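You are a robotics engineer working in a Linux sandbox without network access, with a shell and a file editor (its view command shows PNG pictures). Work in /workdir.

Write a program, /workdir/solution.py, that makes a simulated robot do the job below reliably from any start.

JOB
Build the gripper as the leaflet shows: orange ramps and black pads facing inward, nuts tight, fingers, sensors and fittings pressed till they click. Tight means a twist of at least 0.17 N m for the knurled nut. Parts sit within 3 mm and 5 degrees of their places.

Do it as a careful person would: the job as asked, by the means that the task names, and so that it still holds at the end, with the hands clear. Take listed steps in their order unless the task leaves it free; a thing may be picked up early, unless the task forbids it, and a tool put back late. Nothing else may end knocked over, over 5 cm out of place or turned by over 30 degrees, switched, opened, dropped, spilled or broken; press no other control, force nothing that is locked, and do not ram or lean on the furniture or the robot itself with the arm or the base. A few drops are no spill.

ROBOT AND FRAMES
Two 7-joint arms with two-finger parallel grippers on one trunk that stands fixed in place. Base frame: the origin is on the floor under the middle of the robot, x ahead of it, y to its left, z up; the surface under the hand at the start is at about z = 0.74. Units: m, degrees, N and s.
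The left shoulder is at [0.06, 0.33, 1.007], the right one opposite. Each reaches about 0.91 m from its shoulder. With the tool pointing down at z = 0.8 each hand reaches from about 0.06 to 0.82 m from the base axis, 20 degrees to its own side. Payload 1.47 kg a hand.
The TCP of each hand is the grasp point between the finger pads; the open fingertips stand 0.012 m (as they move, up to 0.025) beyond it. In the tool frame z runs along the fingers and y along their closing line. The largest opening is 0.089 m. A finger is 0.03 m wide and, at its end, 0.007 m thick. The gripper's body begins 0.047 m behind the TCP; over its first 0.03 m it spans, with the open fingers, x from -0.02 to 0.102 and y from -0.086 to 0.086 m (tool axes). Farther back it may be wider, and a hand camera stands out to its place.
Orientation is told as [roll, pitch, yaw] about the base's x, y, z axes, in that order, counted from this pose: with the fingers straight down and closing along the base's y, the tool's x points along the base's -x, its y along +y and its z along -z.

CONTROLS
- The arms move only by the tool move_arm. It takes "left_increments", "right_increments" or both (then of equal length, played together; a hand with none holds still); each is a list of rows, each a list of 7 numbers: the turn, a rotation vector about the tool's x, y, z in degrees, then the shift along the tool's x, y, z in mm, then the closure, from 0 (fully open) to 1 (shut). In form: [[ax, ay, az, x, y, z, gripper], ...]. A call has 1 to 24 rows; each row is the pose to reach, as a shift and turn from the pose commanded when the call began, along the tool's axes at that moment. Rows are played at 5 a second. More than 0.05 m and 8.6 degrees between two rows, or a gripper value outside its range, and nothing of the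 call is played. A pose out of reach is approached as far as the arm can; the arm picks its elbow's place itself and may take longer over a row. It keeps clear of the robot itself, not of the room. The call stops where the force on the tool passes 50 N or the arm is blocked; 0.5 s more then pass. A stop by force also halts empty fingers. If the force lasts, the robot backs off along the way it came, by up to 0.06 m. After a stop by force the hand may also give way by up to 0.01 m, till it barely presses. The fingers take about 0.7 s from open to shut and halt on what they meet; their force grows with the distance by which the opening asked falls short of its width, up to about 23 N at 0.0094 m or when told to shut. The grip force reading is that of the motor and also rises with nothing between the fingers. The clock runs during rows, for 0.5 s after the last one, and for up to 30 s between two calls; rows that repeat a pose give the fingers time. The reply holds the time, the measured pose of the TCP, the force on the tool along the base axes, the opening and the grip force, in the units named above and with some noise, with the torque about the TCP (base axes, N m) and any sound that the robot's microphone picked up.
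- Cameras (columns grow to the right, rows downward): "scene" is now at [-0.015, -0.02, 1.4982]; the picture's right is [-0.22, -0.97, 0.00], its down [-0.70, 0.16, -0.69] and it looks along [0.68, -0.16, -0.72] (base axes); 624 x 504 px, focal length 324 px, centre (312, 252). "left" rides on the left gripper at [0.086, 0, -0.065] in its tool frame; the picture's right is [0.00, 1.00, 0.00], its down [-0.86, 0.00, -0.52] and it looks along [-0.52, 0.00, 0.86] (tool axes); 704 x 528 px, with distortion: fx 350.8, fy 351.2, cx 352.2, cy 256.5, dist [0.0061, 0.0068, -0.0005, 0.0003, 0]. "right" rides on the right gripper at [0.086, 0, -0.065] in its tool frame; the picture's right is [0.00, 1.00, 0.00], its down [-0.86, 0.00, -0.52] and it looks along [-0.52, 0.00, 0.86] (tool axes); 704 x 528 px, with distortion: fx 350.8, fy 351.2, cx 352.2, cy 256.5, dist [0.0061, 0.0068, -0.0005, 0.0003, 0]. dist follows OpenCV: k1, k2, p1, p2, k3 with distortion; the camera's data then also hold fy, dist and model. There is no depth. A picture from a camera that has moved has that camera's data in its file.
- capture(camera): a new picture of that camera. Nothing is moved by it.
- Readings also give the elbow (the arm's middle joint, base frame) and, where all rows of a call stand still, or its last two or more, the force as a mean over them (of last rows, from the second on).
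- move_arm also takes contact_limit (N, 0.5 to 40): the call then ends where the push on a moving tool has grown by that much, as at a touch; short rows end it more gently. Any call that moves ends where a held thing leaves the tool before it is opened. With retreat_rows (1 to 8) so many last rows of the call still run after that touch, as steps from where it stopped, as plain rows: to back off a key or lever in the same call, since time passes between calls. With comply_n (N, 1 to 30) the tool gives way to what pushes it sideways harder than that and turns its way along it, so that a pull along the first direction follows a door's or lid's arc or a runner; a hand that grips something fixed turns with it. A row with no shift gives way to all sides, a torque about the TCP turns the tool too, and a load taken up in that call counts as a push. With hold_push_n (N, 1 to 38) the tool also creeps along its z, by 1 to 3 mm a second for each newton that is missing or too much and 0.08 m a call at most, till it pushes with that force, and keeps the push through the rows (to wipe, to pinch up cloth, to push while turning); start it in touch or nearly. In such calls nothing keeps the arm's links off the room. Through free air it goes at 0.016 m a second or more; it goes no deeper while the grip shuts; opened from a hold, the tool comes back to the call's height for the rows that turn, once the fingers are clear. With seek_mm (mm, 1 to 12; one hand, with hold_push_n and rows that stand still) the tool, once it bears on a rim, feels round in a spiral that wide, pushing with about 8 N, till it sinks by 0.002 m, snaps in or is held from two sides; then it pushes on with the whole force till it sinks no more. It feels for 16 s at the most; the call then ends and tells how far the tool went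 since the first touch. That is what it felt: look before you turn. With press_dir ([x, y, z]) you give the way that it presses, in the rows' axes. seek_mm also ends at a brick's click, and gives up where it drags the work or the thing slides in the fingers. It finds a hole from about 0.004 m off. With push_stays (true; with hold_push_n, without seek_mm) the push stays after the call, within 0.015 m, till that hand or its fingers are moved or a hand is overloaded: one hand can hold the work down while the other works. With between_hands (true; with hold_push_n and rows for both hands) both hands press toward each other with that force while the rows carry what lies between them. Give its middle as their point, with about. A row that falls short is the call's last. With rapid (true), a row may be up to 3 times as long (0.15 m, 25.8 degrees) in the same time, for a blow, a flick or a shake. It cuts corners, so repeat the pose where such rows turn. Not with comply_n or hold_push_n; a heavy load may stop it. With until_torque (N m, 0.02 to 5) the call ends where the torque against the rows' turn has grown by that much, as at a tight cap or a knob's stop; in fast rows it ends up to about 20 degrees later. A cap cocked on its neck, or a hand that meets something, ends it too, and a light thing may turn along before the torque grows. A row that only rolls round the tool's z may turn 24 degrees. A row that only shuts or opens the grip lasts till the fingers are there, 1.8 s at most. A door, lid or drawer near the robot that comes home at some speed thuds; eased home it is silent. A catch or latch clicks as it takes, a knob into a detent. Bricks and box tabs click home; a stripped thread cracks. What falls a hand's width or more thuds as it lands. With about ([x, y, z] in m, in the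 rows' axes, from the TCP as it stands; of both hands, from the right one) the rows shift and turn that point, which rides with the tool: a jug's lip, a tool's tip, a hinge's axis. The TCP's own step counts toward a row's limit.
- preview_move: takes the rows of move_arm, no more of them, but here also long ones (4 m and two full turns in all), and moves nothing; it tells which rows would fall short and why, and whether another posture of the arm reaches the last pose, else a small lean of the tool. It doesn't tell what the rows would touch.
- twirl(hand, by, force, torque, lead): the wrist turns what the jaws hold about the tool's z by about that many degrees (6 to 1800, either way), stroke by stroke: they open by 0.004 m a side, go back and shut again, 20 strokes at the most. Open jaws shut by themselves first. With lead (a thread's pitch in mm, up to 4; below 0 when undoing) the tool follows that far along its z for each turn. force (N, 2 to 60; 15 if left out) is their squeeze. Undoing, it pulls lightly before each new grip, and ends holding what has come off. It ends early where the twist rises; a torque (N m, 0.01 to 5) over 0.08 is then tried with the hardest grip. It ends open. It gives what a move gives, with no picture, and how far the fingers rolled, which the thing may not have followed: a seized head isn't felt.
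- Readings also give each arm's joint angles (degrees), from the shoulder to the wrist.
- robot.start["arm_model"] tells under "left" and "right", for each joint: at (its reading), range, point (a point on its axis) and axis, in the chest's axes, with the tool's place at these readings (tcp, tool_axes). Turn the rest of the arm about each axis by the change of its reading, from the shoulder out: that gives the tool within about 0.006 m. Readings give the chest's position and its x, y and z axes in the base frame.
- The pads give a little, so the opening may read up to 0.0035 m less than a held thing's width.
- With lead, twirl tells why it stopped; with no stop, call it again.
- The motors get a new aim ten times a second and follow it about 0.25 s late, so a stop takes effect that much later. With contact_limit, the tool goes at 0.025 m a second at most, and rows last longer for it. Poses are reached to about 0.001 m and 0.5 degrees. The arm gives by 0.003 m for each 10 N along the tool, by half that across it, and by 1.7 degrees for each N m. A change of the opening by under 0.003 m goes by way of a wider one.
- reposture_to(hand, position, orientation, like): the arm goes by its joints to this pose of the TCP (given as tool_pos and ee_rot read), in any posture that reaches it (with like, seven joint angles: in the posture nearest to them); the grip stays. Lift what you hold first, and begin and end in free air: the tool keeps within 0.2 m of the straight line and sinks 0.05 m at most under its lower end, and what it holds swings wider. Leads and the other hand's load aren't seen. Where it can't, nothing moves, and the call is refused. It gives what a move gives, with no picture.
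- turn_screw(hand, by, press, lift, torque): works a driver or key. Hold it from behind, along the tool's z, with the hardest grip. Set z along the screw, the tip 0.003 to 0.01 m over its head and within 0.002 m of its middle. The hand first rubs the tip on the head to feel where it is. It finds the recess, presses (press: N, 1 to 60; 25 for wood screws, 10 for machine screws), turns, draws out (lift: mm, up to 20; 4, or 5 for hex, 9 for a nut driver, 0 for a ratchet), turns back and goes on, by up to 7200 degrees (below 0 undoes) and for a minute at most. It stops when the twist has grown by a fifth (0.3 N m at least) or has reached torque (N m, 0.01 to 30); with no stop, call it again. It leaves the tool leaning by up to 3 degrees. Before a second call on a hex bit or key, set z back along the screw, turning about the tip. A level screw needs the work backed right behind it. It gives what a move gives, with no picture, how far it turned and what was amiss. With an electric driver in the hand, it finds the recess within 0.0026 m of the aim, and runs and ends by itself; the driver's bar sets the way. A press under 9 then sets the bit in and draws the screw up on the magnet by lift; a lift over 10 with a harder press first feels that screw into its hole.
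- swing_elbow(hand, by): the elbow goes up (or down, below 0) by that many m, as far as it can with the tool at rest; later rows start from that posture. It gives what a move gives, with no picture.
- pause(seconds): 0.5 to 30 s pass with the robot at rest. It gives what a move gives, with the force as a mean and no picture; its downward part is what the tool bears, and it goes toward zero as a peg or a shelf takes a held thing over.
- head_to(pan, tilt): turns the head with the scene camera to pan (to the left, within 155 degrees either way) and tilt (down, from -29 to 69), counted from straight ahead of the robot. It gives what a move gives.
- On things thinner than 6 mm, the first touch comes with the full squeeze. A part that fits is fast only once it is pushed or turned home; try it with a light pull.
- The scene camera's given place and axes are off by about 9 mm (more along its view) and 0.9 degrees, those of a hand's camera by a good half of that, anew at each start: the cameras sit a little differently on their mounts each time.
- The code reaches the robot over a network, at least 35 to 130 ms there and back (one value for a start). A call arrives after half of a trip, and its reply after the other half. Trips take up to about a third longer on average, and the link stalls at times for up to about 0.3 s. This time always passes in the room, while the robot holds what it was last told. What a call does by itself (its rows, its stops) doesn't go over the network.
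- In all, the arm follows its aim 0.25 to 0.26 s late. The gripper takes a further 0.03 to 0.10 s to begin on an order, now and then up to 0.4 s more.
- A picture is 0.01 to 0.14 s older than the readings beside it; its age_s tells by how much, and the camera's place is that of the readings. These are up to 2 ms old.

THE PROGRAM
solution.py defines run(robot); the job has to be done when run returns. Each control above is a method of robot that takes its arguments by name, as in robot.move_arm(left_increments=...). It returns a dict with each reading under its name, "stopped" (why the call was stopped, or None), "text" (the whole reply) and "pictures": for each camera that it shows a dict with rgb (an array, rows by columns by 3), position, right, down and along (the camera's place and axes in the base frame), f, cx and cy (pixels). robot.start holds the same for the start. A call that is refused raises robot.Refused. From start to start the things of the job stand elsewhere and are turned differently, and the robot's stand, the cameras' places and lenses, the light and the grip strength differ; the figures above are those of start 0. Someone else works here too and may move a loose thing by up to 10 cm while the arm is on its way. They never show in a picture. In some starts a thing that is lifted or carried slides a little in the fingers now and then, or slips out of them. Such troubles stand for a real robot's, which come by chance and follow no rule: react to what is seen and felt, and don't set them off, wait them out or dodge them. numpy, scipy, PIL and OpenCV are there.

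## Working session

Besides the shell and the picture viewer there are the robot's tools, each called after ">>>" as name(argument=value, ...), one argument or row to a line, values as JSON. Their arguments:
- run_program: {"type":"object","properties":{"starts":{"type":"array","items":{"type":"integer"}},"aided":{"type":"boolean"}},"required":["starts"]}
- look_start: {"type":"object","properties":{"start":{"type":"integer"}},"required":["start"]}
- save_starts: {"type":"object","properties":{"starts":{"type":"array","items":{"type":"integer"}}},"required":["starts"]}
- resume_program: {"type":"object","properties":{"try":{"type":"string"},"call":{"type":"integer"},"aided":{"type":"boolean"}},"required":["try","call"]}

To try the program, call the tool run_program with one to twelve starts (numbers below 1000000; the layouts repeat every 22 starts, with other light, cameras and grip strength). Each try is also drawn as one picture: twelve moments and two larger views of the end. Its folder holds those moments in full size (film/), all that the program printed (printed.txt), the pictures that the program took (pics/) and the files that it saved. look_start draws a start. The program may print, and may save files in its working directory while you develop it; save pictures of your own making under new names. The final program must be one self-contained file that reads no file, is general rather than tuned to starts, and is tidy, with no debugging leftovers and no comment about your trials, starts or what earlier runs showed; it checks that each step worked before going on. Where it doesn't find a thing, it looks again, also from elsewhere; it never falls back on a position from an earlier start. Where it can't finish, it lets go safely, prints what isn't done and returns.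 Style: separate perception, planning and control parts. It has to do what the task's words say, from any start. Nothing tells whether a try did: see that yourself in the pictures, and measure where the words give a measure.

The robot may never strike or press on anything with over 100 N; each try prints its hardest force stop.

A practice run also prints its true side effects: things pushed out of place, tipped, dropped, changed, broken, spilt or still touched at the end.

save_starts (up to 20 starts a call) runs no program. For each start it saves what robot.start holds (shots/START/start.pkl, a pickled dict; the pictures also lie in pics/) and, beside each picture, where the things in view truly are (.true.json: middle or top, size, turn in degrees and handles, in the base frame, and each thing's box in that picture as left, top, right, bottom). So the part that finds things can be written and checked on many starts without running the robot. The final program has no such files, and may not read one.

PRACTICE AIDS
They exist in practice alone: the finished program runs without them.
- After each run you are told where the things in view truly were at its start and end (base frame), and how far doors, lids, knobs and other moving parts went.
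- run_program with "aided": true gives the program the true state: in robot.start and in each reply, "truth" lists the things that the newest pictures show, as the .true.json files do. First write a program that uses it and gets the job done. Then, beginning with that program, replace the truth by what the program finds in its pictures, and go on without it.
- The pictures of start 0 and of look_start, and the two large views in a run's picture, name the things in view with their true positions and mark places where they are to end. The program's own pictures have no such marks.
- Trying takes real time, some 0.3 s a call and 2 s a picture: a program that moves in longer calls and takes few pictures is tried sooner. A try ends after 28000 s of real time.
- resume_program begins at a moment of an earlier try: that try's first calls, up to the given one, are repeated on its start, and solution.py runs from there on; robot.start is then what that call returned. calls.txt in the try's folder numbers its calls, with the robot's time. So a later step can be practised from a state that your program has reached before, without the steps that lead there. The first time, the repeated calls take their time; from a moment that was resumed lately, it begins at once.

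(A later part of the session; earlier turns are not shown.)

View /workdir/v/a.png

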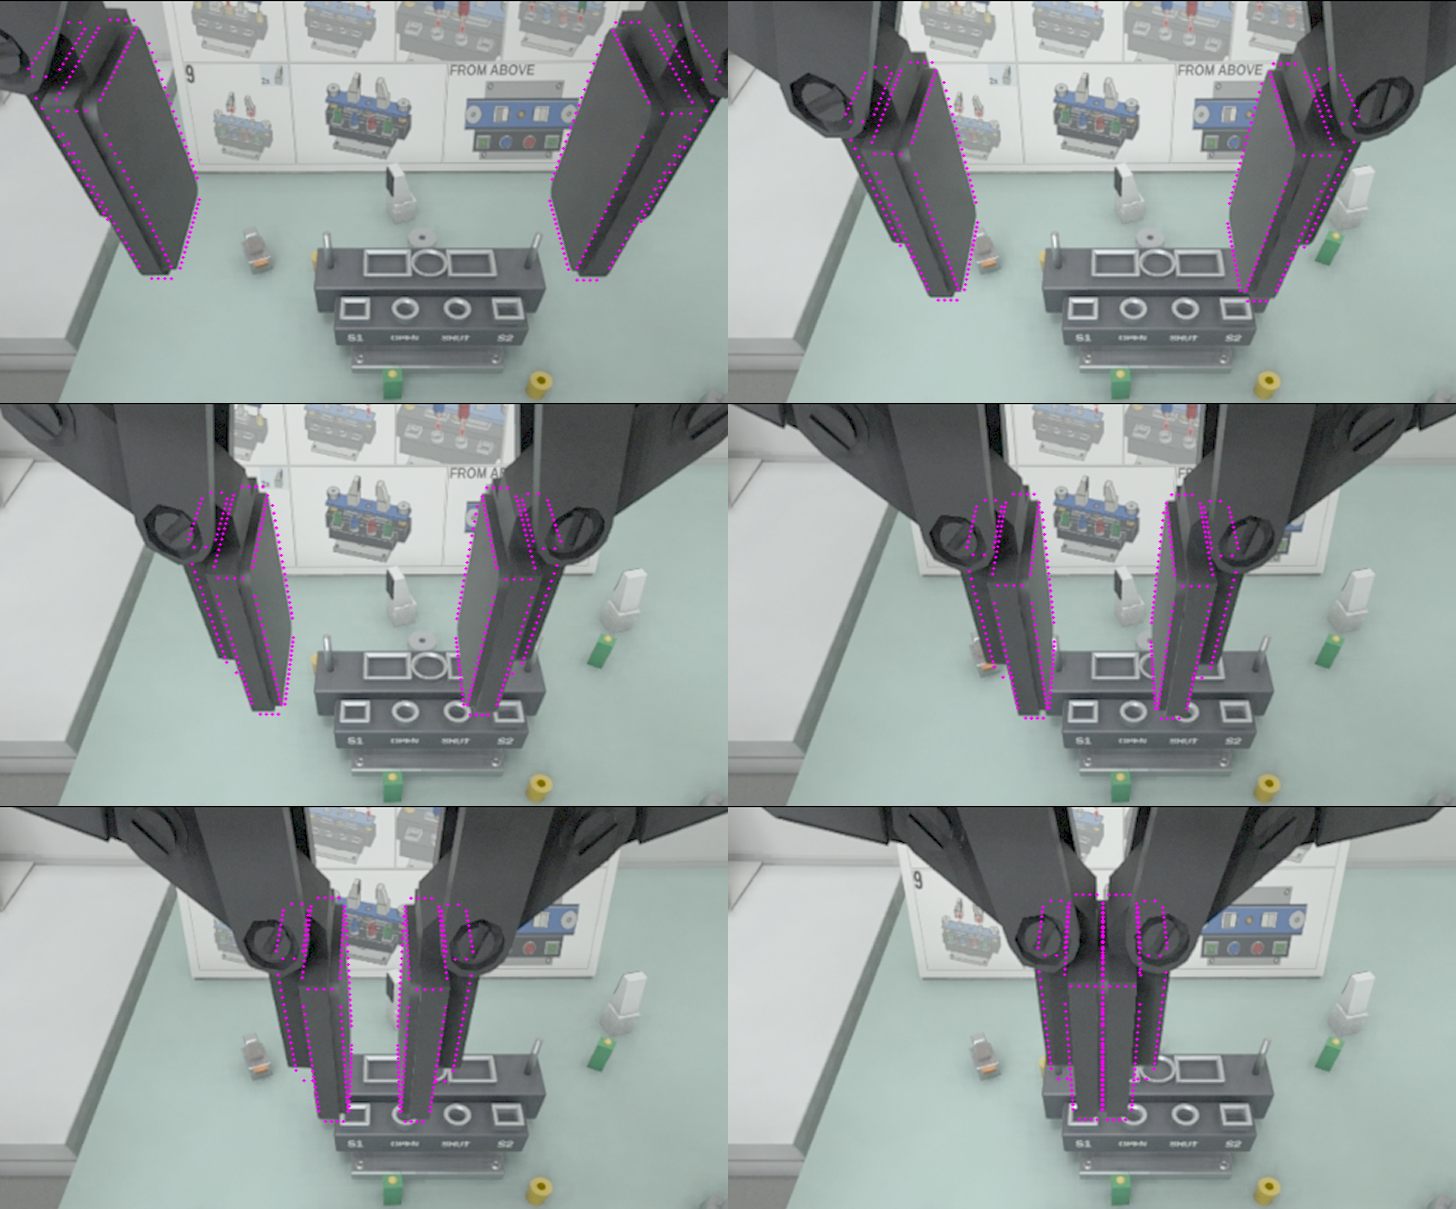

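```bash
cd /workdir; ls; ls src dev runs; wc -l src/* dev/*.py; cat src/a_head.py src/b_geometry.py
```

```text
dev
layout_stats.py
pics
runs
shots
solution.py
src
start0
v
dev:
base.py
c7.npy
cal7.pkl
cal7b.pkl
crops.py
e1.py
e2.py
e3.py
e4.py
fit1.py
fit2.py
fit3.py
fit4.py
lib.py
pfit.py
rough.py
up.py

runs:
002_start1
004_start1
005_start7
006_start7
007_start7

src:
a_head.py
b_geometry.py
c_models.py
d_vision.py
   14 src/a_head.py
  180 src/b_geometry.py
   55 src/c_models.py
  130 src/d_vision.py
   26 dev/base.py
   16 dev/crops.py
   10 dev/e1.py
   40 dev/e2.py
   23 dev/e3.py
   33 dev/e4.py
   16 dev/fit1.py
   41 dev/fit2.py
   39 dev/fit3.py
   21 dev/fit4.py
   21 dev/lib.py
   30 dev/pfit.py
   45 dev/rough.py
   10 dev/up.py
  750 total
"""Builds the parallel gripper of the leaflet with a two-armed robot.

Parts of this file: geometry, models of the kit, perception, planning, control, and the job itself.
Lengths are in mm and angles in degrees, except where the robot is called.
"""
import itertools
from dataclasses import dataclass, field

import cv2
import numpy as np
from scipy.optimize import least_squares
from scipy.spatial import ConvexHull
from scipy.spatial.transform import Rotation


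# ======================================================================================================================
# Geometry
# ======================================================================================================================

X, Y, Z = np.eye(3)


def unit(v):
    v = np.asarray(v, float)
    return v / np.maximum(np.linalg.norm(v, axis=-1, keepdims=True), 1e-12)


def turn(axis, degrees=1.0):
    """The rotation about an axis; the axis' length multiplies the angle."""
    return cv2.Rodrigues(np.radians(np.asarray(axis, float) * degrees))[0]


def turn_vector(rotation):
    return Rotation.from_matrix(rotation).as_rotvec(degrees=True)


def frame(position=(0, 0, 0), rotation=None):
    pose = np.eye(4)
    pose[:3, 3] = position
    if rotation is not None:
        pose[:3, :3] = rotation
    return pose


def inverse(pose):
    return frame(-pose[:3, :3].T @ pose[:3, 3], pose[:3, :3].T)


def carry(pose, points):
    return np.asarray(points, float) @ pose[:3, :3].T + pose[:3, 3]


def shifted(pose, by):
    return frame(pose[:3, 3] + by, pose[:3, :3])


def nudged(pose, step):
    """The pose shifted by step[:3] and turned about its own origin by step[3:], both in the outer axes."""
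    return frame(pose[:3, 3] + step[:3], turn(step[3:]) @ pose[:3, :3])


def gap_between(a, b):
    """Distance and angle between two poses."""
    return np.linalg.norm(a[:3, 3] - b[:3, 3]), np.linalg.norm(turn_vector(a[:3, :3] @ b[:3, :3].T))


def blend(a, b, share):
    rotation = turn(turn_vector(b[:3, :3] @ a[:3, :3].T), share) @ a[:3, :3]
    return frame(a[:3, 3] + share * (b[:3, 3] - a[:3, 3]), rotation)


def angle_between(a, b):
    return np.degrees(np.arccos(np.clip(unit(a) @ unit(b), -1, 1)))


def bearing(vector):
    return np.degrees(np.arctan2(vector[1], vector[0]))


def wrapped(degrees, period=360.0):
    return (degrees + period / 2) % period - period / 2


def circle_points(radius, z, x=0.0, y=0.0, count=20):
    angles = np.arange(count) * 2 * np.pi / count
    return np.c_[x + radius * np.cos(angles), y + radius * np.sin(angles), np.full(count, float(z))]


def rectangle_points(xs, ys, z):
    return np.array([(xs[0], ys[0], z), (xs[1], ys[0], z), (xs[1], ys[1], z), (xs[0], ys[1], z)], float)


class Solid:
    """A convex piece of a thing. A round one keeps (x, y, radius, low, high) in `drum`."""

    def __init__(self, points, colour="steel", drum=None):
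        self.points, self.colour, self.drum = np.asarray(points, float), colour, drum
        self.planes = np.unique(ConvexHull(self.points).equations.round(5), axis=0)

    def corners(self):
        """The sharp edges, as pairs of points."""
        on = np.abs(self.points @ self.planes[:, :3].T + self.planes[:, 3]) < 0.01
        pairs = itertools.combinations(range(len(self.points)), 2)
        return [(self.points[i], self.points[j]) for i, j in pairs if (on[i] & on[j]).sum() >= 2]

    def distance(self, points):
        """A lower bound of the distance of points from the solid; below zero inside."""
        return (points @ self.planes[:, :3].T + self.planes[:, 3]).max(axis=-1)

    def entry(self, starts, ways, shrink=0.0):
        """Where the rays start + t * way, t from 0 to 1, enter the solid; infinite where they miss it."""
        depth = -(starts @ self.planes[:, :3].T + self.planes[:, 3] + shrink)
        rate = ways @ self.planes[:, :3].T
        rate[np.abs(rate) < 1e-9] = 1e-9
        t = depth / rate
        enter, leave = np.where(rate < 0, t, 0).max(axis=1), np.where(rate > 0, t, 1).min(axis=1)
        return np.where(np.maximum(enter, 0) < np.minimum(leave, 1), enter, np.inf)


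def box(xs, ys, zs, colour="steel"):
    return Solid(list(itertools.product(xs, ys, zs)), colour)


def drum(radius, zs, colour="steel", x=0.0, y=0.0):
    return Solid(np.vstack([circle_points(radius, z, x, y) for z in zs]), colour, (x, y, radius, *zs))


def both(value):
    return -value, value


def line_mark(a, b, spacing, bright=(0, 0, 0)):
    """Samples of a straight edge: rows of point, tangent and the way to its brighter side (zero if unknown)."""
    count = max(1, int(round(np.linalg.norm(b - a) / spacing)))
    share = 0.08 + 0.84 * (np.arange(count)[:, None] + 0.5) / count
    return np.c_[a + share * (b - a), np.tile(unit(b - a), (count, 1)), np.tile(bright, (count, 1))]


def circle_mark(radius, z, x=0.0, y=0.0, spacing=2.0, brighter_outside=0):
    points = circle_points(radius, z, x, y, max(12, int(2 * np.pi * radius / spacing)))
    outward = unit(points - (x, y, z))
    return np.c_[points, np.cross(Z, outward), brighter_outside * outward]


def rectangle_marks(xs, ys, z, spacing=2.0, brighter_outside=0):
    corners = rectangle_points(sorted(xs), sorted(ys), z)
    sides = zip(corners, np.roll(corners, -1, axis=0))
    return [line_mark(a, b, spacing, brighter_outside * np.cross(unit(b - a), Z)) for a, b in sides]


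class Shape:
    """A rigid thing: convex solids, and the edges by which it is known in a picture."""

    def __init__(self, solids, marks=(), outlined=None, spacing=2.0):
        self.solids, self.spacing = list(solids), spacing
        outlined = self.solids if outlined is None else outlined
        self.drums = [solid.drum for solid in outlined if solid.drum]
        self.marks = list(marks)
        for solid in outlined:
            if solid.drum:
                x, y, radius, *heights = solid.drum
                self.marks += [circle_mark(radius, z, x, y, spacing) for z in heights]
            else:
                self.marks += [line_mark(a, b, spacing) for a, b in solid.corners() if np.linalg.norm(a - b) > 3.5]
        self.samples = np.vstack(self.marks) if self.marks else np.zeros((0, 9))
        self.points = np.vstack([solid.points for solid in self.solids])
        self.middle = (self.points.min(axis=0) + self.points.max(axis=0)) / 2
        self.radius = np.linalg.norm(self.points - self.middle, axis=1).max()

    def edges(self, eye):
        """The edge samples that an eye at this point sees, with the flanks of round pieces."""
        samples = [self.samples]
        for x, y, radius, low, high in self.drums:
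            distance = np.hypot(eye[0] - x, eye[1] - y)
            if distance > 1.5 * radius:
                for angle in np.arctan2(eye[1] - y, eye[0] - x) + np.array(both(np.arccos(radius / distance))):
                    foot = np.array([x + radius * np.cos(angle), y + radius * np.sin(angle), low])
                    samples.append(line_mark(foot, foot + (high - low) * Z, self.spacing))
        samples = np.vstack(samples)
        return samples[~self.hides(samples[:, :3], eye, 0.15)]

    def hides(self, points, eye, shrink=0.0):
        ways = eye - points
        hidden = np.zeros(len(points), bool)
        nearest = np.clip(((self.middle - points) * ways).sum(axis=1) / (ways * ways).sum(axis=1), 0, 1)
        near = np.linalg.norm(points + nearest[:, None] * ways - self.middle, axis=1) < self.radius - min(shrink, 0)
        if near.any():
            for solid in self.solids:
                hidden[near] |= np.isfinite(solid.entry(points[near], ways[near], shrink))
        return hidden

    def distance(self, points):
        return np.min([solid.distance(points) for solid in self.solids], axis=0)
```

```bash
cd /workdir; cat src/c_models.py src/d_vision.py; cat dev/lib.py dev/base.py
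```

```text
# ======================================================================================================================
# Models of the kit
# ======================================================================================================================

STUD_Y, JAW_Y, FITTING_Y, SENSOR_Y, SOCKET_X = 76.0, 32.0, 19.0, 56.0, -40.0
DECK, LEDGE = 52.0, 44.0


def body_shape():
    """The gripper body. Its origin is on the table under the piston; the sockets' ledge lies toward -x."""
    deck, ledge = box(both(22), both(88), (26, DECK), "black"), box((-54, -22), both(72), (22, LEDGE), "black")
    solids = [deck, ledge, box((-65, 39), both(60), (0, 10)), drum(30, (10, 26), "black", x=-13)]
    marks = rectangle_marks(both(22), both(88), DECK - 0.3, 6) + rectangle_marks((-54, -22), both(72), LEDGE - 0.3, 6)[::1]
    marks.append(circle_mark(14, 57, brighter_outside=-1))
    solids.append(drum(14, (DECK, 57)))
    for side in (-1, 1):
        pocket, socket = (side * JAW_Y - 18, side * JAW_Y + 18), (side * SENSOR_Y - 10.7, side * SENSOR_Y + 10.7)
        across = (SOCKET_X - 9.6, SOCKET_X + 9.6)
        marks += rectangle_marks(both(13.7), pocket, 57, 2.5, -1) + rectangle_marks(across, socket, 51, 2.5, -1)
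        marks.append(circle_mark(9.7, 51, SOCKET_X, side * FITTING_Y, brighter_outside=-1))
        solids += [box(both(13.7), pocket, (DECK, 57)), box(across, socket, (LEDGE, 51)),
                   drum(9.7, (LEDGE, 51), x=SOCKET_X, y=side * FITTING_Y), drum(3, (DECK, 87), y=side * STUD_Y)]
    return Shape(solids, marks, outlined=[])


def jaw_shape():
    """The ramp points along +x."""
    ramp = Solid([(x, y, z) for x, z in ((14, 5), (14, 14), (20, 14)) for y in both(6)], "orange")
    post = box(both(6), both(6), (14, 35))
    tip = Solid(np.vstack([rectangle_points(both(6), both(6), 35), rectangle_points(both(4), both(4), 37)]))
    return Shape([box(both(14), both(10), (0, 14)), post, tip, ramp])


def finger_shape():
    """The pad looks along +x."""
    blade = Solid([(x, y, z) for x, z in ((-10, 20), (10, 20), (10, 52), (1, 52)) for y in both(8)], "white")
    return Shape([box(both(11), both(11), (0, 20), "white"), blade, box((10, 12), both(7), (34, 51), "black")])


def fitting_shape(colour):
    solids = [drum(6, (0, 7)), drum(8, (7, 21), colour), drum(6.5, (21, 26), colour)]
    return Shape(solids, [circle_mark(3, 26, brighter_outside=1)], outlined=solids[1:])


def bar_shape():
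    """Its length lies along y."""
    marks = [circle_mark(6, 6)]
    for side in (-1, 1):
        marks += [circle_mark(3.8, 6, y=side * STUD_Y)] + rectangle_marks(both(7.5), (side * JAW_Y - 7.5, side * JAW_Y + 7.5), 6)
    return Shape([box(both(18), both(88), (0, 6), "blue")], marks, spacing=4)

SHAPES = dict(jaw=jaw_shape(), finger=finger_shape(), red=fitting_shape('red'), blue=fitting_shape('blue'), bar=bar_shape(),
  piston=Shape([drum(11,(0,14),'yellow'),drum(4.7,(14,23),'yellow')]), bush=Shape([drum(8,(0,16),'yellow')],[circle_mark(3.5,16,brighter_outside=1)]),
  nut=Shape([drum(12.3,(4,16)),drum(6,(0,4))],[circle_mark(3,16)]), sensor=Shape([box(both(6),both(7),(0,26),'green'),drum(2.7,(26,27),'yellow')]))

# ======================================================================================================================
# Perception: pictures and edge fitting
# ======================================================================================================================


class View:
    """A picture with its camera. `mount` holds the correction of the camera's stated pose."""

    def __init__(self, picture, mount):
        self.rgb, self.mount = picture["rgb"], mount
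        axes = Rotation.from_matrix(np.array([picture[key] for key in ("right", "down", "along")]).T).as_matrix()
        self.stated = frame(1000 * np.asarray(picture["position"]), axes)
        self.focal = np.array([picture["f"], picture.get("fy", picture["f"])])
        self.centre = np.array([picture["cx"], picture["cy"]])
        self.distortion = np.asarray(picture.get("dist", np.zeros(5)), float)
        self.size = np.array(self.rgb.shape[1::-1])
        self.tones = cv2.GaussianBlur(self.rgb.astype(np.float32), (0, 0), 0.7)

    @property
    def pose(self):
        return self.stated @ self.mount.correction

    def pixels(self, points):
        """Projects points that are given in the camera's axes."""
        x, y = (np.clip(points[:, i] / np.maximum(points[:, 2], 1.0), -3, 3) for i in (0, 1))
        k1, k2, p1, p2, k3 = self.distortion
        r = np.minimum(x * x + y * y, 2.5)
        radial = 1 + r * (k1 + r * (k2 + r * k3))
        bent = np.c_[x * radial + 2 * p1 * x * y + p2 * (r + 2 * x * x), y * radial + 2 * p2 * x * y + p1 * (r + 2 * y * y)]
        return bent * self.focal + self.centre

    def project(self, points):
        return self.pixels(carry(inverse(self.pose), np.reshape(points, (-1, 3))))

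    def rays(self, pixels):
        matrix = np.array([[self.focal[0], 0, self.centre[0]], [0, self.focal[1], self.centre[1]], [0, 0, 1]])
        flat = cv2.undistortPoints(np.asarray(pixels, float).reshape(-1, 1, 2), matrix, self.distortion).reshape(-1, 2)
        return np.c_[flat, np.ones(len(flat))] @ self.pose[:3, :3].T

    def on_level(self, pixels, z):
        """The points at height z that these pixels show."""
        eye, rays = self.pose[:3, 3], self.rays(pixels)
        return eye + rays * ((z - eye[2]) / np.minimum(rays[:, 2], -0.05))[:, None]

    def holds(self, pixels, border=3):
        return ((pixels > border) & (pixels < self.size - 1 - border)).all(axis=-1)


@dataclass
class Outline:
    """The visible edge samples of a shape in one view."""
    points: np.ndarray
    pixels: np.ndarray
    normals: np.ndarray
    signs: np.ndarray


def outline(view, shape, relative, blockers=()):
    """`relative` is the shape's pose in the camera's axes; blockers are (shape, pose in the base frame)."""
    samples = shape.edges(inverse(relative)[:3, 3])
    local = carry(relative, samples[:, :3])
    pixels = view.pixels(local)
    tangents = view.pixels(carry(relative, samples[:, :3] + samples[:, 3:6])) - pixels
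    keep = view.holds(pixels) & (local[:, 2] > 20)
    keep &= np.linalg.norm(tangents, axis=1) * local[:, 2] > 0.25 * view.focal[0]
    for blocker, pose in blockers:
        into = inverse(pose) @ view.pose
        keep[keep] = ~blocker.hides(carry(into, local[keep]), into[:3, 3], -0.5)
    samples, pixels, normals = samples[keep], pixels[keep], unit(tangents[keep])[:, ::-1] * (1, -1)
    toward_bright = view.pixels(carry(relative, samples[:, :3] + samples[:, 6:])) - pixels
    return Outline(samples[:, :3], pixels, normals, np.sign((toward_bright * normals).sum(axis=1).round(4)))


def find_edges(view, line, reach):
    """For each sample, the offset along its normal of the likeliest edge within reach (px), and its strength."""
    if not len(line.pixels):
        return np.zeros(0), np.zeros(0)
    steps = np.arange(-np.ceil(reach) - 1.5, np.ceil(reach) + 1.6, 0.5)
    across = line.pixels[:, None] + steps[:, None] * line.normals[:, None]
    along = line.normals[:, None, ::-1] * (1, -1)
    profile = sum(cv2.remap(view.tones, (across + k * along).astype(np.float32), None, cv2.INTER_CUBIC,
                            borderMode=cv2.BORDER_REPLICATE) for k in (-1, 0, 1)) / 3
    slope = profile[:, 2:] - profile[:, :-2]
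    grey = slope.mean(axis=2)
    power = np.sqrt(grey ** 2 + 4 * ((slope - grey[..., None]) ** 2).sum(axis=2))
    power = np.where(line.signs[:, None] * grey < 0, 0, power)
    level = profile.mean(axis=(1, 2))[:, None] + 25
    before, here, after = power[:, :-2], power[:, 1:-1], power[:, 2:]
    offsets = steps[2:-2] + 0.25 * (after - before) / np.maximum(2 * here - before - after, 1e-3)
    strength = np.where((here >= before) & (here > after), here / level, 0)
    appeal = np.sqrt(strength) * np.exp(-0.5 * (np.clip(offsets, -50, 50) / reach) ** 2)
    rows, best = np.arange(len(here)), appeal.argmax(axis=1)
    strength = strength[rows, best]
    return np.where(strength > 0, offsets[rows, best], 0), strength


def trust(strength):
    return np.clip((strength - 0.015) / 0.06, 0, 1)


def fit_edges(shape, views, relative, spread, blockers=(), reaches=(4, 3, 2, 1.5, 1.2)):
    """Finds the parameters x for which the shape, at relative(x, view), lies on the pictures' edges.

    `spread` tells how far each parameter may be from zero. Returns x, its covariance and the share of the
    visible edges that was found.
    """
    spread = np.asarray(spread, float)
    x, support, normal = np.zeros(len(spread)), 0.0, np.diag(spread ** -2.0)
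    for reach in reaches:
        slopes, misses, weights = [], [], []
        for view in views:
            line = outline(view, shape, relative(x, view), list(blockers) + view.own)
            offsets, strength = find_edges(view, line, reach)
            moved = [view.pixels(carry(relative(x + 0.01 * e, view), line.points)) - line.pixels for e in np.eye(len(x))]
            slopes.append(100 * (np.array(moved) * line.normals).sum(axis=2).T)
            misses.append(offsets)
            weights.append(trust(strength))
        slopes, misses, weights = np.vstack(slopes), np.concatenate(misses), np.concatenate(weights)
        if not len(misses):
            break
        step = np.zeros(len(x))
        for scale in reach * np.array([1.0, 0.6, 0.4, 0.3, 0.3]):
            robust = weights / (1 + ((misses - slopes @ step) / scale) ** 2) / 1.5
            normal = slopes.T @ (robust[:, None] * slopes) + np.diag(spread ** -2.0)
            step = np.linalg.solve(normal, slopes.T @ (robust * misses) - x / spread ** 2)
        x = x + step
        support = float(np.mean(weights * (np.abs(misses - slopes @ step) < 1.0)))
    return x, np.linalg.inv(normal), support

import glob,pickle,os,sys
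_src=''.join(open(f).read() for f in sorted(glob.glob('/workdir/src/*.py')))
open('/tmp/allsrc.py','w').write(_src)
exec(compile(_src,'/tmp/allsrc.py','exec'))
def draw(view,items,scale=3,box_=None,gamma=.8,pad=15):
    lines=[outline(view,s,inverse(view.pose)@p) for s,p in items]
    allp=np.vstack([l.pixels for l in lines]+[np.zeros((0,2))])
    if box_ is None:
        if not len(allp): allp=np.array([[300,200.],[400,300]])
        c=(allp.min(0)+allp.max(0))/2;h=(allp.max(0)-allp.min(0)).max()/2+pad;box_=(c[0]-h,c[1]-h,c[0]+h,c[1]+h)
    if scale>20: scale=scale/(box_[2]-box_[0])
    M=np.array([[-scale,0,scale*box_[2]],[0,-scale,scale*box_[3]]],float)
    im=cv2.warpAffine(np.ascontiguousarray(view.rgb[...,::-1]),M,(int(round((box_[2]-box_[0])*scale)),int(round((box_[3]-box_[1])*scale))),flags=cv2.INTER_CUBIC)
    im=(255*(im/255.)**gamma).astype('u1')
    for p in allp@M[:,:2].T+M[:,2]: cv2.circle(im,(int(p[0]*16),int(p[1]*16)),16,(255,0,255),-1,cv2.LINE_AA,4)
    return im
def grid(ims,n=4):
    ims=list(ims)
    while len(ims)%n: ims.append(np.zeros_like(ims[0]))
    return np.vstack([np.hstack(ims[i:i+n]) for i in range(0,len(ims),n)])
np.set_printoptions(precision=2,suppress=True,linewidth=160)
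import numpy as np, cv2, pickle
from scipy.spatial.transform import Rotation as Rot
DOWN = np.diag([-1.0, 1.0, -1.0])
def rot_of(rpy): return Rot.from_euler('xyz', rpy, degrees=True).as_matrix() @ DOWN
def rpy_of(R): return Rot.from_matrix(R @ DOWN.T).as_euler('xyz', degrees=True)
class Arm:
    def __init__(s, robot, side, st):
        s.robot=robot; s.side=side; s.st=st; s.grip=0.0
    @property
    def pos(s): return np.array(s.st['r'][s.side+'_tool_pos'])
    @property
    def R(s): return rot_of(s.st['r'][s.side+'_ee_rot'])
    def get(s,k): return s.st['r'][s.side+'_'+k]
    def play(s, rows, **kw):
        r=s.robot.move_arm(**{s.side+'_increments':[[float(v) for v in r] for r in rows]}, **kw)
        s.st['r']=r; return r
    def go(s, p, R=None, grip=None, step=0.04, dstep=8.0, **kw):
        if grip is not None: s.grip=grip
        R = s.R if R is None else R
        p=np.array(p,float)
        while True:
            R0=s.R; d=R0.T@(p-s.pos)*1000; w=Rot.from_matrix(R0.T@R).as_rotvec(degrees=True)
            n=max(1,int(np.ceil(max(np.linalg.norm(d)/1000/step,np.linalg.norm(w)/dstep))))
            rows=[[*(w*k/n),*(d*k/n),s.grip] for k in range(1,min(n,24)+1)]
            r=s.play(rows,**kw)
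            if n<=24 or r['stopped']: return r
```

```bash
cd /workdir; ls v | head -80; ls start0/pics shots/0 shots/0/pics; cat shots/0/pics/000_scene.true.json | head -c 5000; cat dev/e4.py; cat dev/fit4.py dev/fit2.py
```

```text
a.png
all0.png
all1.png
b.png
body.png
g.png
grip.png
l003.png
l006.png
l008.png
l010.png
l012.png
l015.png
l017.png
l019.png
l022.png
l024.png
l026.png
l029.png
shots/0:
pics
start.pkl

shots/0/pics:
000_left.json
000_left.png
000_left.true.json
000_right.json
000_right.png
000_right.true.json
000_scene.json
000_scene.png
000_scene.true.json

start0/pics:
000_left.json
000_left.png
000_right.json
000_right.png
000_scene.json
000_scene.png
{"time_s": 0.0, "things": [{"name": "brass piston", "centre": [0.548, 0.049, 0.752], "size": [0.022, 0.022, 0.024], "yaw": -148.0, "tilt": 0, "foot_top_z": [0.74, 0.763], "box": [237, 297, 245, 306]}, {"name": "guide bar", "centre": [0.453, -0.074, 0.751], "size": [0.176, 0.036, 0.006], "yaw": -90.0, "tilt": 28, "foot_top_z": [0.74, 0.762], "box": [256, 309, 324, 335]}, {"name": "sliding jaw", "centre": [0.486, 0.115, 0.758], "size": [0.034, 0.02, 0.037], "yaw": -133.0, "tilt": 0, "foot_top_z": [0.74, 0.777], "box": [211, 318, 225, 333]}, {"name": "spacer bush", "centre": [0.603, 0.025, 0.748], "size": [0.016, 0.016, 0.016], "yaw": 13.0, "tilt": 0, "foot_top_z": [0.74, 0.756], "box": [244, 281, 251, 289]}, {"name": "sliding jaw", "centre": [0.601, -0.232, 0.758], "size": [0.034, 0.02, 0.037], "yaw": 130.0, "tilt": 0, "foot_top_z": [0.74, 0.777], "box": [326, 264, 337, 277]}, {"name": "spacer bush", "centre": [0.704, -0.382, 0.748], "size": [0.016, 0.016, 0.016], "yaw": -87.0, "tilt": 0, "foot_top_z": [0.74, 0.756], "box": [364, 237, 370, 244]}, {"name": "gripper finger", "centre": [0.775, 0.018, 0.766],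 "size": [0.024, 0.022, 0.052], "yaw": 63.0, "tilt": 0, "foot_top_z": [0.74, 0.792], "box": [240, 233, 249, 249]}, {"name": "knurled nut", "centre": [0.552, -0.084, 0.748], "size": [0.025, 0.025, 0.016], "yaw": 143.0, "tilt": 0, "foot_top_z": [0.74, 0.756], "box": [283, 287, 292, 296]}, {"name": "jaw sensor", "centre": [0.593, -0.17, 0.754], "size": [0.014, 0.012, 0.028], "yaw": -107.0, "tilt": 4, "foot_top_z": [0.74, 0.769], "box": [310, 270, 316, 279]}, {"name": "blue air fitting", "centre": [0.625, 0.137, 0.753], "size": [0.016, 0.016, 0.026], "yaw": -151.0, "tilt": 0, "foot_top_z": [0.74, 0.766], "box": [204, 280, 211, 289]}, {"name": "gripper finger", "centre": [0.523, -0.166, 0.766], "size": [0.024, 0.022, 0.052], "yaw": 53.0, "tilt": 0, "foot_top_z": [0.74, 0.792], "box": [312, 283, 323, 301]}, {"name": "knurled nut", "centre": [0.741, -0.23, 0.748], "size": [0.025, 0.025, 0.016], "yaw": -28.0, "tilt": 0, "foot_top_z": [0.74, 0.756], "box": [316, 236, 324, 243]}, {"name": "jaw sensor", "centre": [0.782, -0.08, 0.754], "size": [0.014, 0.012, 0.028], "yaw": -82.0, "tilt": 0, "foot_top_z": [0.74, 0.768], "box": [271, 232, 276, 241]}, {"name": "red air fitting", "centre": [0.752, -0.156, 0.753], "size": [0.016, 0.016, 0.026], "yaw": -125.0, "tilt": 0, "foot_top_z": [0.74, 0.766], "box": [295, 236, 300, 244]}, {"name": "yellow fuse plug", "centre": [0.55, -0.46, 0.753], "size": [0.025, 0.013, 0.027], "yaw": -90.0, "tilt": 0, "foot_top_z": [0.74, 0.767], "box": [404, 265, 414, 274]}, {"name": "blue relay", "centre": [0.62, -0.46, 0.76], "size": [0.021, 0.028, 0.041], "yaw": -90.0, "tilt": 0, "foot_top_z": [0.74, 0.781], "box": [394, 244, 406, 259]}]}def run(robot):
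    st={'r':robot.start}
    L=Arm(robot,'left',st); A=Arm(robot,'right',st)
    log=[]
    def cap(a,tag=''):
        r=robot.pause(seconds=0.5); st['r']=r
        c=robot.capture(camera=a.side)
        p=c['pictures'][a.side]
        log.append(dict(tag=tag,side=a.side,pic=p,r={k:v for k,v in r.items() if k not in('pictures','text')},truth=c.get('truth')))
    L.go([0.35,0.5,1.05])
    def look(a,target,dist,yaw,pitch,tag='',zmin=0.86):
        R=rot_of([0,pitch,yaw])
        along=R@np.array([-0.40,0,0.9165])
        while True:
            cam=np.array(target)-dist*along
            p=cam-R@np.array([0.0868,0,-0.0647])
            if p[2]>=zmin and cam[2]>zmin: break
            dist+=0.005
        r=a.go(p,R)
        print(tag,np.round(p,3),yaw,pitch,'->',a.pos,a.get('ee_rot'),r['stopped'])
        cap(a,tag)
    def orbit(tag,T,d,zmin,views):
        A.go([A.pos[0],A.pos[1],0.9]); A.go([T[0],T[1],0.9],rot_of([0,0,-140]));A.go([T[0],T[1],0.9],rot_of([0,0,views[0][0]]))
        for yaw,pitch in views: look(A,T,d,yaw,pitch,tag,zmin)
    A.go([0.5,-0.2,0.95],rot_of([0,0,-20]))
    orbit('body',[0.62,-0.14,0.79],.19,.87,[(0,0),(0,-30),(-45,10),(-90,10),(-90,-25),(-135,10),(-180,15),(-180,-10),(-225,10),(-270,10),(-270,-25)])
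    V=[(-280,10),(-235,-25),(-190,10),(-145,-25),(-100,15),(-55,-30),(-10,10),(10,-35)]
    orbit('jaw',[0.526,-0.357,0.758],.11,.815,V)
    orbit('red',[0.51,-0.25,0.753],.11,.805,V[::-1])
    orbit('bar',[0.478,-0.128,0.757],.15,.83,V)
    orbit('nut',[0.47,0.05,0.75],.11,.80,V[::-1])
    orbit('finger',[0.73,-0.325,0.765],.12,.83,[(-270,-5),(-235,5),(-190,25),(-145,15),(-100,0),(-55,-20),(-10,-10),(10,-35)])
    pickle.dump(log,open('log.pkl','wb'))
exec(open('/workdir/dev/pfit.py').read())
from base import rot_of
class M: pass
M.correction,P=pickle.load(open('dev/cal7b.pkl','rb'))
log=pickle.load(open('runs/005_start7/log.pkl','rb'))
seat=frame((86.32,0,-64.62),Rotation.from_euler('xyz',[-31.15,0,90],degrees=True).as_matrix())
ims=[]
for e in log:
    if e['tag']!='self': continue
    v=View(e['pic'],M);v.own=[];w=e['r']['right_grip_width']*1000
    tip=12+np.sqrt(55**2-(w/2-9)**2)-42.04
    S=Shape([box(both(15),sorted((s*w/2,s*(w/2+7))),(tip-38,tip)) for s in(-1,1)]+[box(both(9),sorted((s*(w/2+7),s*(w/2+12))),(tip-40,tip-8)) for s in(-1,1)])
    T=v.pose@inverse(seat@M.correction)
    ims.append(draw(v,[(S,T)],1.4,(100,240,620,528),gamma=.45))
cv2.imwrite('v/a.png',grid(ims,2))
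for s in range(0,24,2):
    d=pickle.load(open(f'shots/{s}/start.pkl','rb'))
    for a in('left','right'):
        p=d['pictures'][a];v=View(p,M);T=frame(np.array(d[a+'_tool_pos'])*1000,rot_of(d[a+'_ee_rot']));r=inverse(T)@v.stated
        print(r[:3,3],turn_vector(r[:3,:3]@seat[:3,:3].T),p['f'],p['cx'],end=' | ')
    print(d['pictures']['scene']['f'])
exec(open('/workdir/dev/pfit.py').read())
class M: pass
M.correction,P=pickle.load(open('dev/cal7.pkl','rb'));C0=M.correction
P=frame(P[:3,3])
log=[e for f in ('005','007') for e in pickle.load(open(f'runs/{f}_start7/log.pkl','rb'))]
vs=[View(e['pic'],M) for e in log if e['tag']=='body']
for v in vs: v.own=[]
def body(dx,dy,dz,lx,ly,lz,ring,rz,jy,jl,jw,jz,sx,sy,sl,sw,sz,fx,fy,fr,fz,ty,tz,tr,p0,p1,py,pz,db,lb):
    deck, ledge = box(both(dx), both(dy), (db, dz), "black"), box((lx, -22), both(ly), (lb, lz), "black")
    plate=box((p0, p1), both(py), (0, pz))
    solids = [deck, ledge, plate]
    marks=[circle_mark(ring, rz, brighter_outside=-1)]
    solids.append(drum(ring, (dz, rz)));out=[deck,ledge,plate]
    for side in (-1, 1):
        pocket, socket = (side * jy - jl, side * jy + jl), (side * sy - sl, side * sy + sl)
        across = (sx - sw, sx + sw)
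        marks += rectangle_marks(both(jw), pocket, jz, 2.5, -1) + rectangle_marks(across, socket, sz, 2.5, -1)
        marks.append(circle_mark(fr, fz, fx, side * fy, brighter_outside=-1))
        st=drum(tr, (dz, tz), y=side * ty);out.append(st)
        solids += [box(both(jw), pocket, (dz, jz)), box(across, socket, (lz, sz)),drum(fr, (lz, fz), x=fx, y=side * fy), st]
    return Shape(solids, marks, outlined=out,spacing=4)
p0=dict(dx=22,dy=88,dz=52,lx=-54,ly=72,lz=44,ring=14,rz=57,jy=32,jl=18,jw=13.7,jz=57,sx=-40,sy=56,sl=10.7,sw=9.6,sz=51,fx=-40,fy=19,fr=9.7,fz=51,ty=76,tz=86,tr=3,p0=-65,p1=42,py=60,pz=10,db=24,lb=22)
place=lambda x,v: inverse(v.stated@nudged(C0,x[:6]))@nudged(P,x[6:])
p,x=pfit(body,p0,vs,place,np.zeros(12),[5]*3+[1]*3+[5,5,.01,.001,.001,1],reaches=(5,4,3,2,1.2,1.2))
M.correction=nudged(C0,x[:6]);P=nudged(P,x[6:]);print(M.correction[:3,3],P[:3,3])
pickle.dump((M.correction,P),open('dev/cal7b.pkl','wb'))
B=body(**p)
for v in vs:
    x,cov,s=fit_edges(B,[v],lambda x,v:inverse(v.pose)@nudged(P,np.r_[x,0,0,0]),[5]*3,reaches=(2,1.2));print(x,end='')
cv2.imwrite('v/a.png',grid([draw(v,[(B,P)],700) for v in (vs[17],vs[11],vs[22],vs[25])],2))
# reading vs camera
A=[];b=[];A2=[];b2=[]
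from base import rot_of
for e in log:
    if e['side']!='right': continue
    v=View(e['pic'],M);R=rot_of(e['r']['right_ee_rot']);t=np.array(e['r']['right_tool_pos'])*1000
    A.append(np.c_[R,np.eye(3)]);b.append(v.stated[:3,3]-t)
    Rm=Rotation.from_euler('xyz',[-31.15,0,90],degrees=True).as_matrix()
    A2.append(np.c_[R,np.eye(3)]);b2.append(turn_vector(v.stated[:3,:3]@(R@Rm).T))
for A,b in((A,b),(A2,b2)):
    A=np.vstack(A);b=np.concatenate(b);s=np.linalg.lstsq(A,b)[0];print('\n',s,(A@s-b).reshape(-1,3).std(0))
```

View /workdir/start0/pics/000_scene.png

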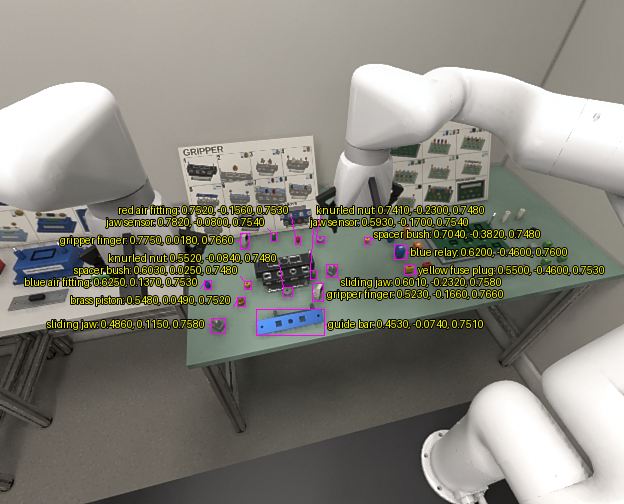

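```bash
cd /workdir; ls runs/007_start7 runs/007_start7/pics | head -40; python -c "
import pickle,cv2,numpy as np
log=pickle.load(open('runs/007_start7/log.pkl','rb'))
print([(i,e['tag']) for i,e in enumerate(log)])
ims=[log[i]['pic']['rgb'][::-1,::-1,::-1] for i in (0,3,6,9)]
cv2.imwrite('v/a.png',np.vstack([np.hstack(ims[:2]),np.hstack(ims[2:])]))
"; cat layout_stats.py
```

```text
runs/007_start7:
calls.txt
film
film.png
log.pkl
pics
printed.txt
solution.py

runs/007_start7/pics:
000_left.json
000_left.png
000_right.json
000_right.png
000_scene.json
000_scene.png
010_right.json
010_right.png
013_right.json
013_right.png
017_right.json
017_right.png
021_right.json
021_right.png
024_right.json
024_right.png
028_right.json
028_right.png
031_right.json
031_right.png
035_right.json
035_right.png
038_right.json
038_right.png
042_right.json
042_right.png
045_right.json
045_right.png
053_right.json
053_right.png
[(0, 'body'), (1, 'body'), (2, 'body'), (3, 'body'), (4, 'body'), (5, 'body'), (6, 'body'), (7, 'body'), (8, 'body'), (9, 'body'), (10, 'body'), (11, 'jaw'), (12, 'jaw'), (13, 'jaw'), (14, 'jaw'), (15, 'jaw'), (16, 'jaw'), (17, 'jaw'), (18, 'jaw'), (19, 'red'), (20, 'red'), (21, 'red'), (22, 'red'), (23, 'red'), (24, 'red'), (25, 'red'), (26, 'red'), (27, 'bar'), (28, 'bar'), (29, 'bar'), (30, 'bar'), (31, 'bar'), (32, 'bar'), (33, 'bar'), (34, 'bar'), (35, 'nut'), (36, 'nut'), (37, 'nut'), (38, 'nut'), (39, 'nut'), (40, 'nut'), (41, 'nut'), (42, 'nut'), (43, 'finger'), (44, 'finger'), (45, 'finger'), (46, 'finger'), (47, 'finger'), (48, 'finger'), (49, 'finger'), (50, 'finger')]
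import json,glob,pickle
for s in range(24):
    th={}
    for c in ['scene','left','right']:
        for t in json.load(open(f'shots/{s}/pics/000_{c}.true.json'))['things']:
            th[(t['name'],tuple(t.get('centre',t.get('top'))))]=t
    d=pickle.load(open(f'shots/{s}/start.pkl','rb'))
    print('==',s,d['left_tool_pos'],d['right_tool_pos'],d['head pan, tilt'],len(th))
    print('; '.join(f"{k[0]} {k[1][0]:.3f},{k[1][1]:.3f},{k[1][2]:.3f} y{t['yaw']:.0f} t{t['tilt']}" for k,t in sorted(th.items())))
```

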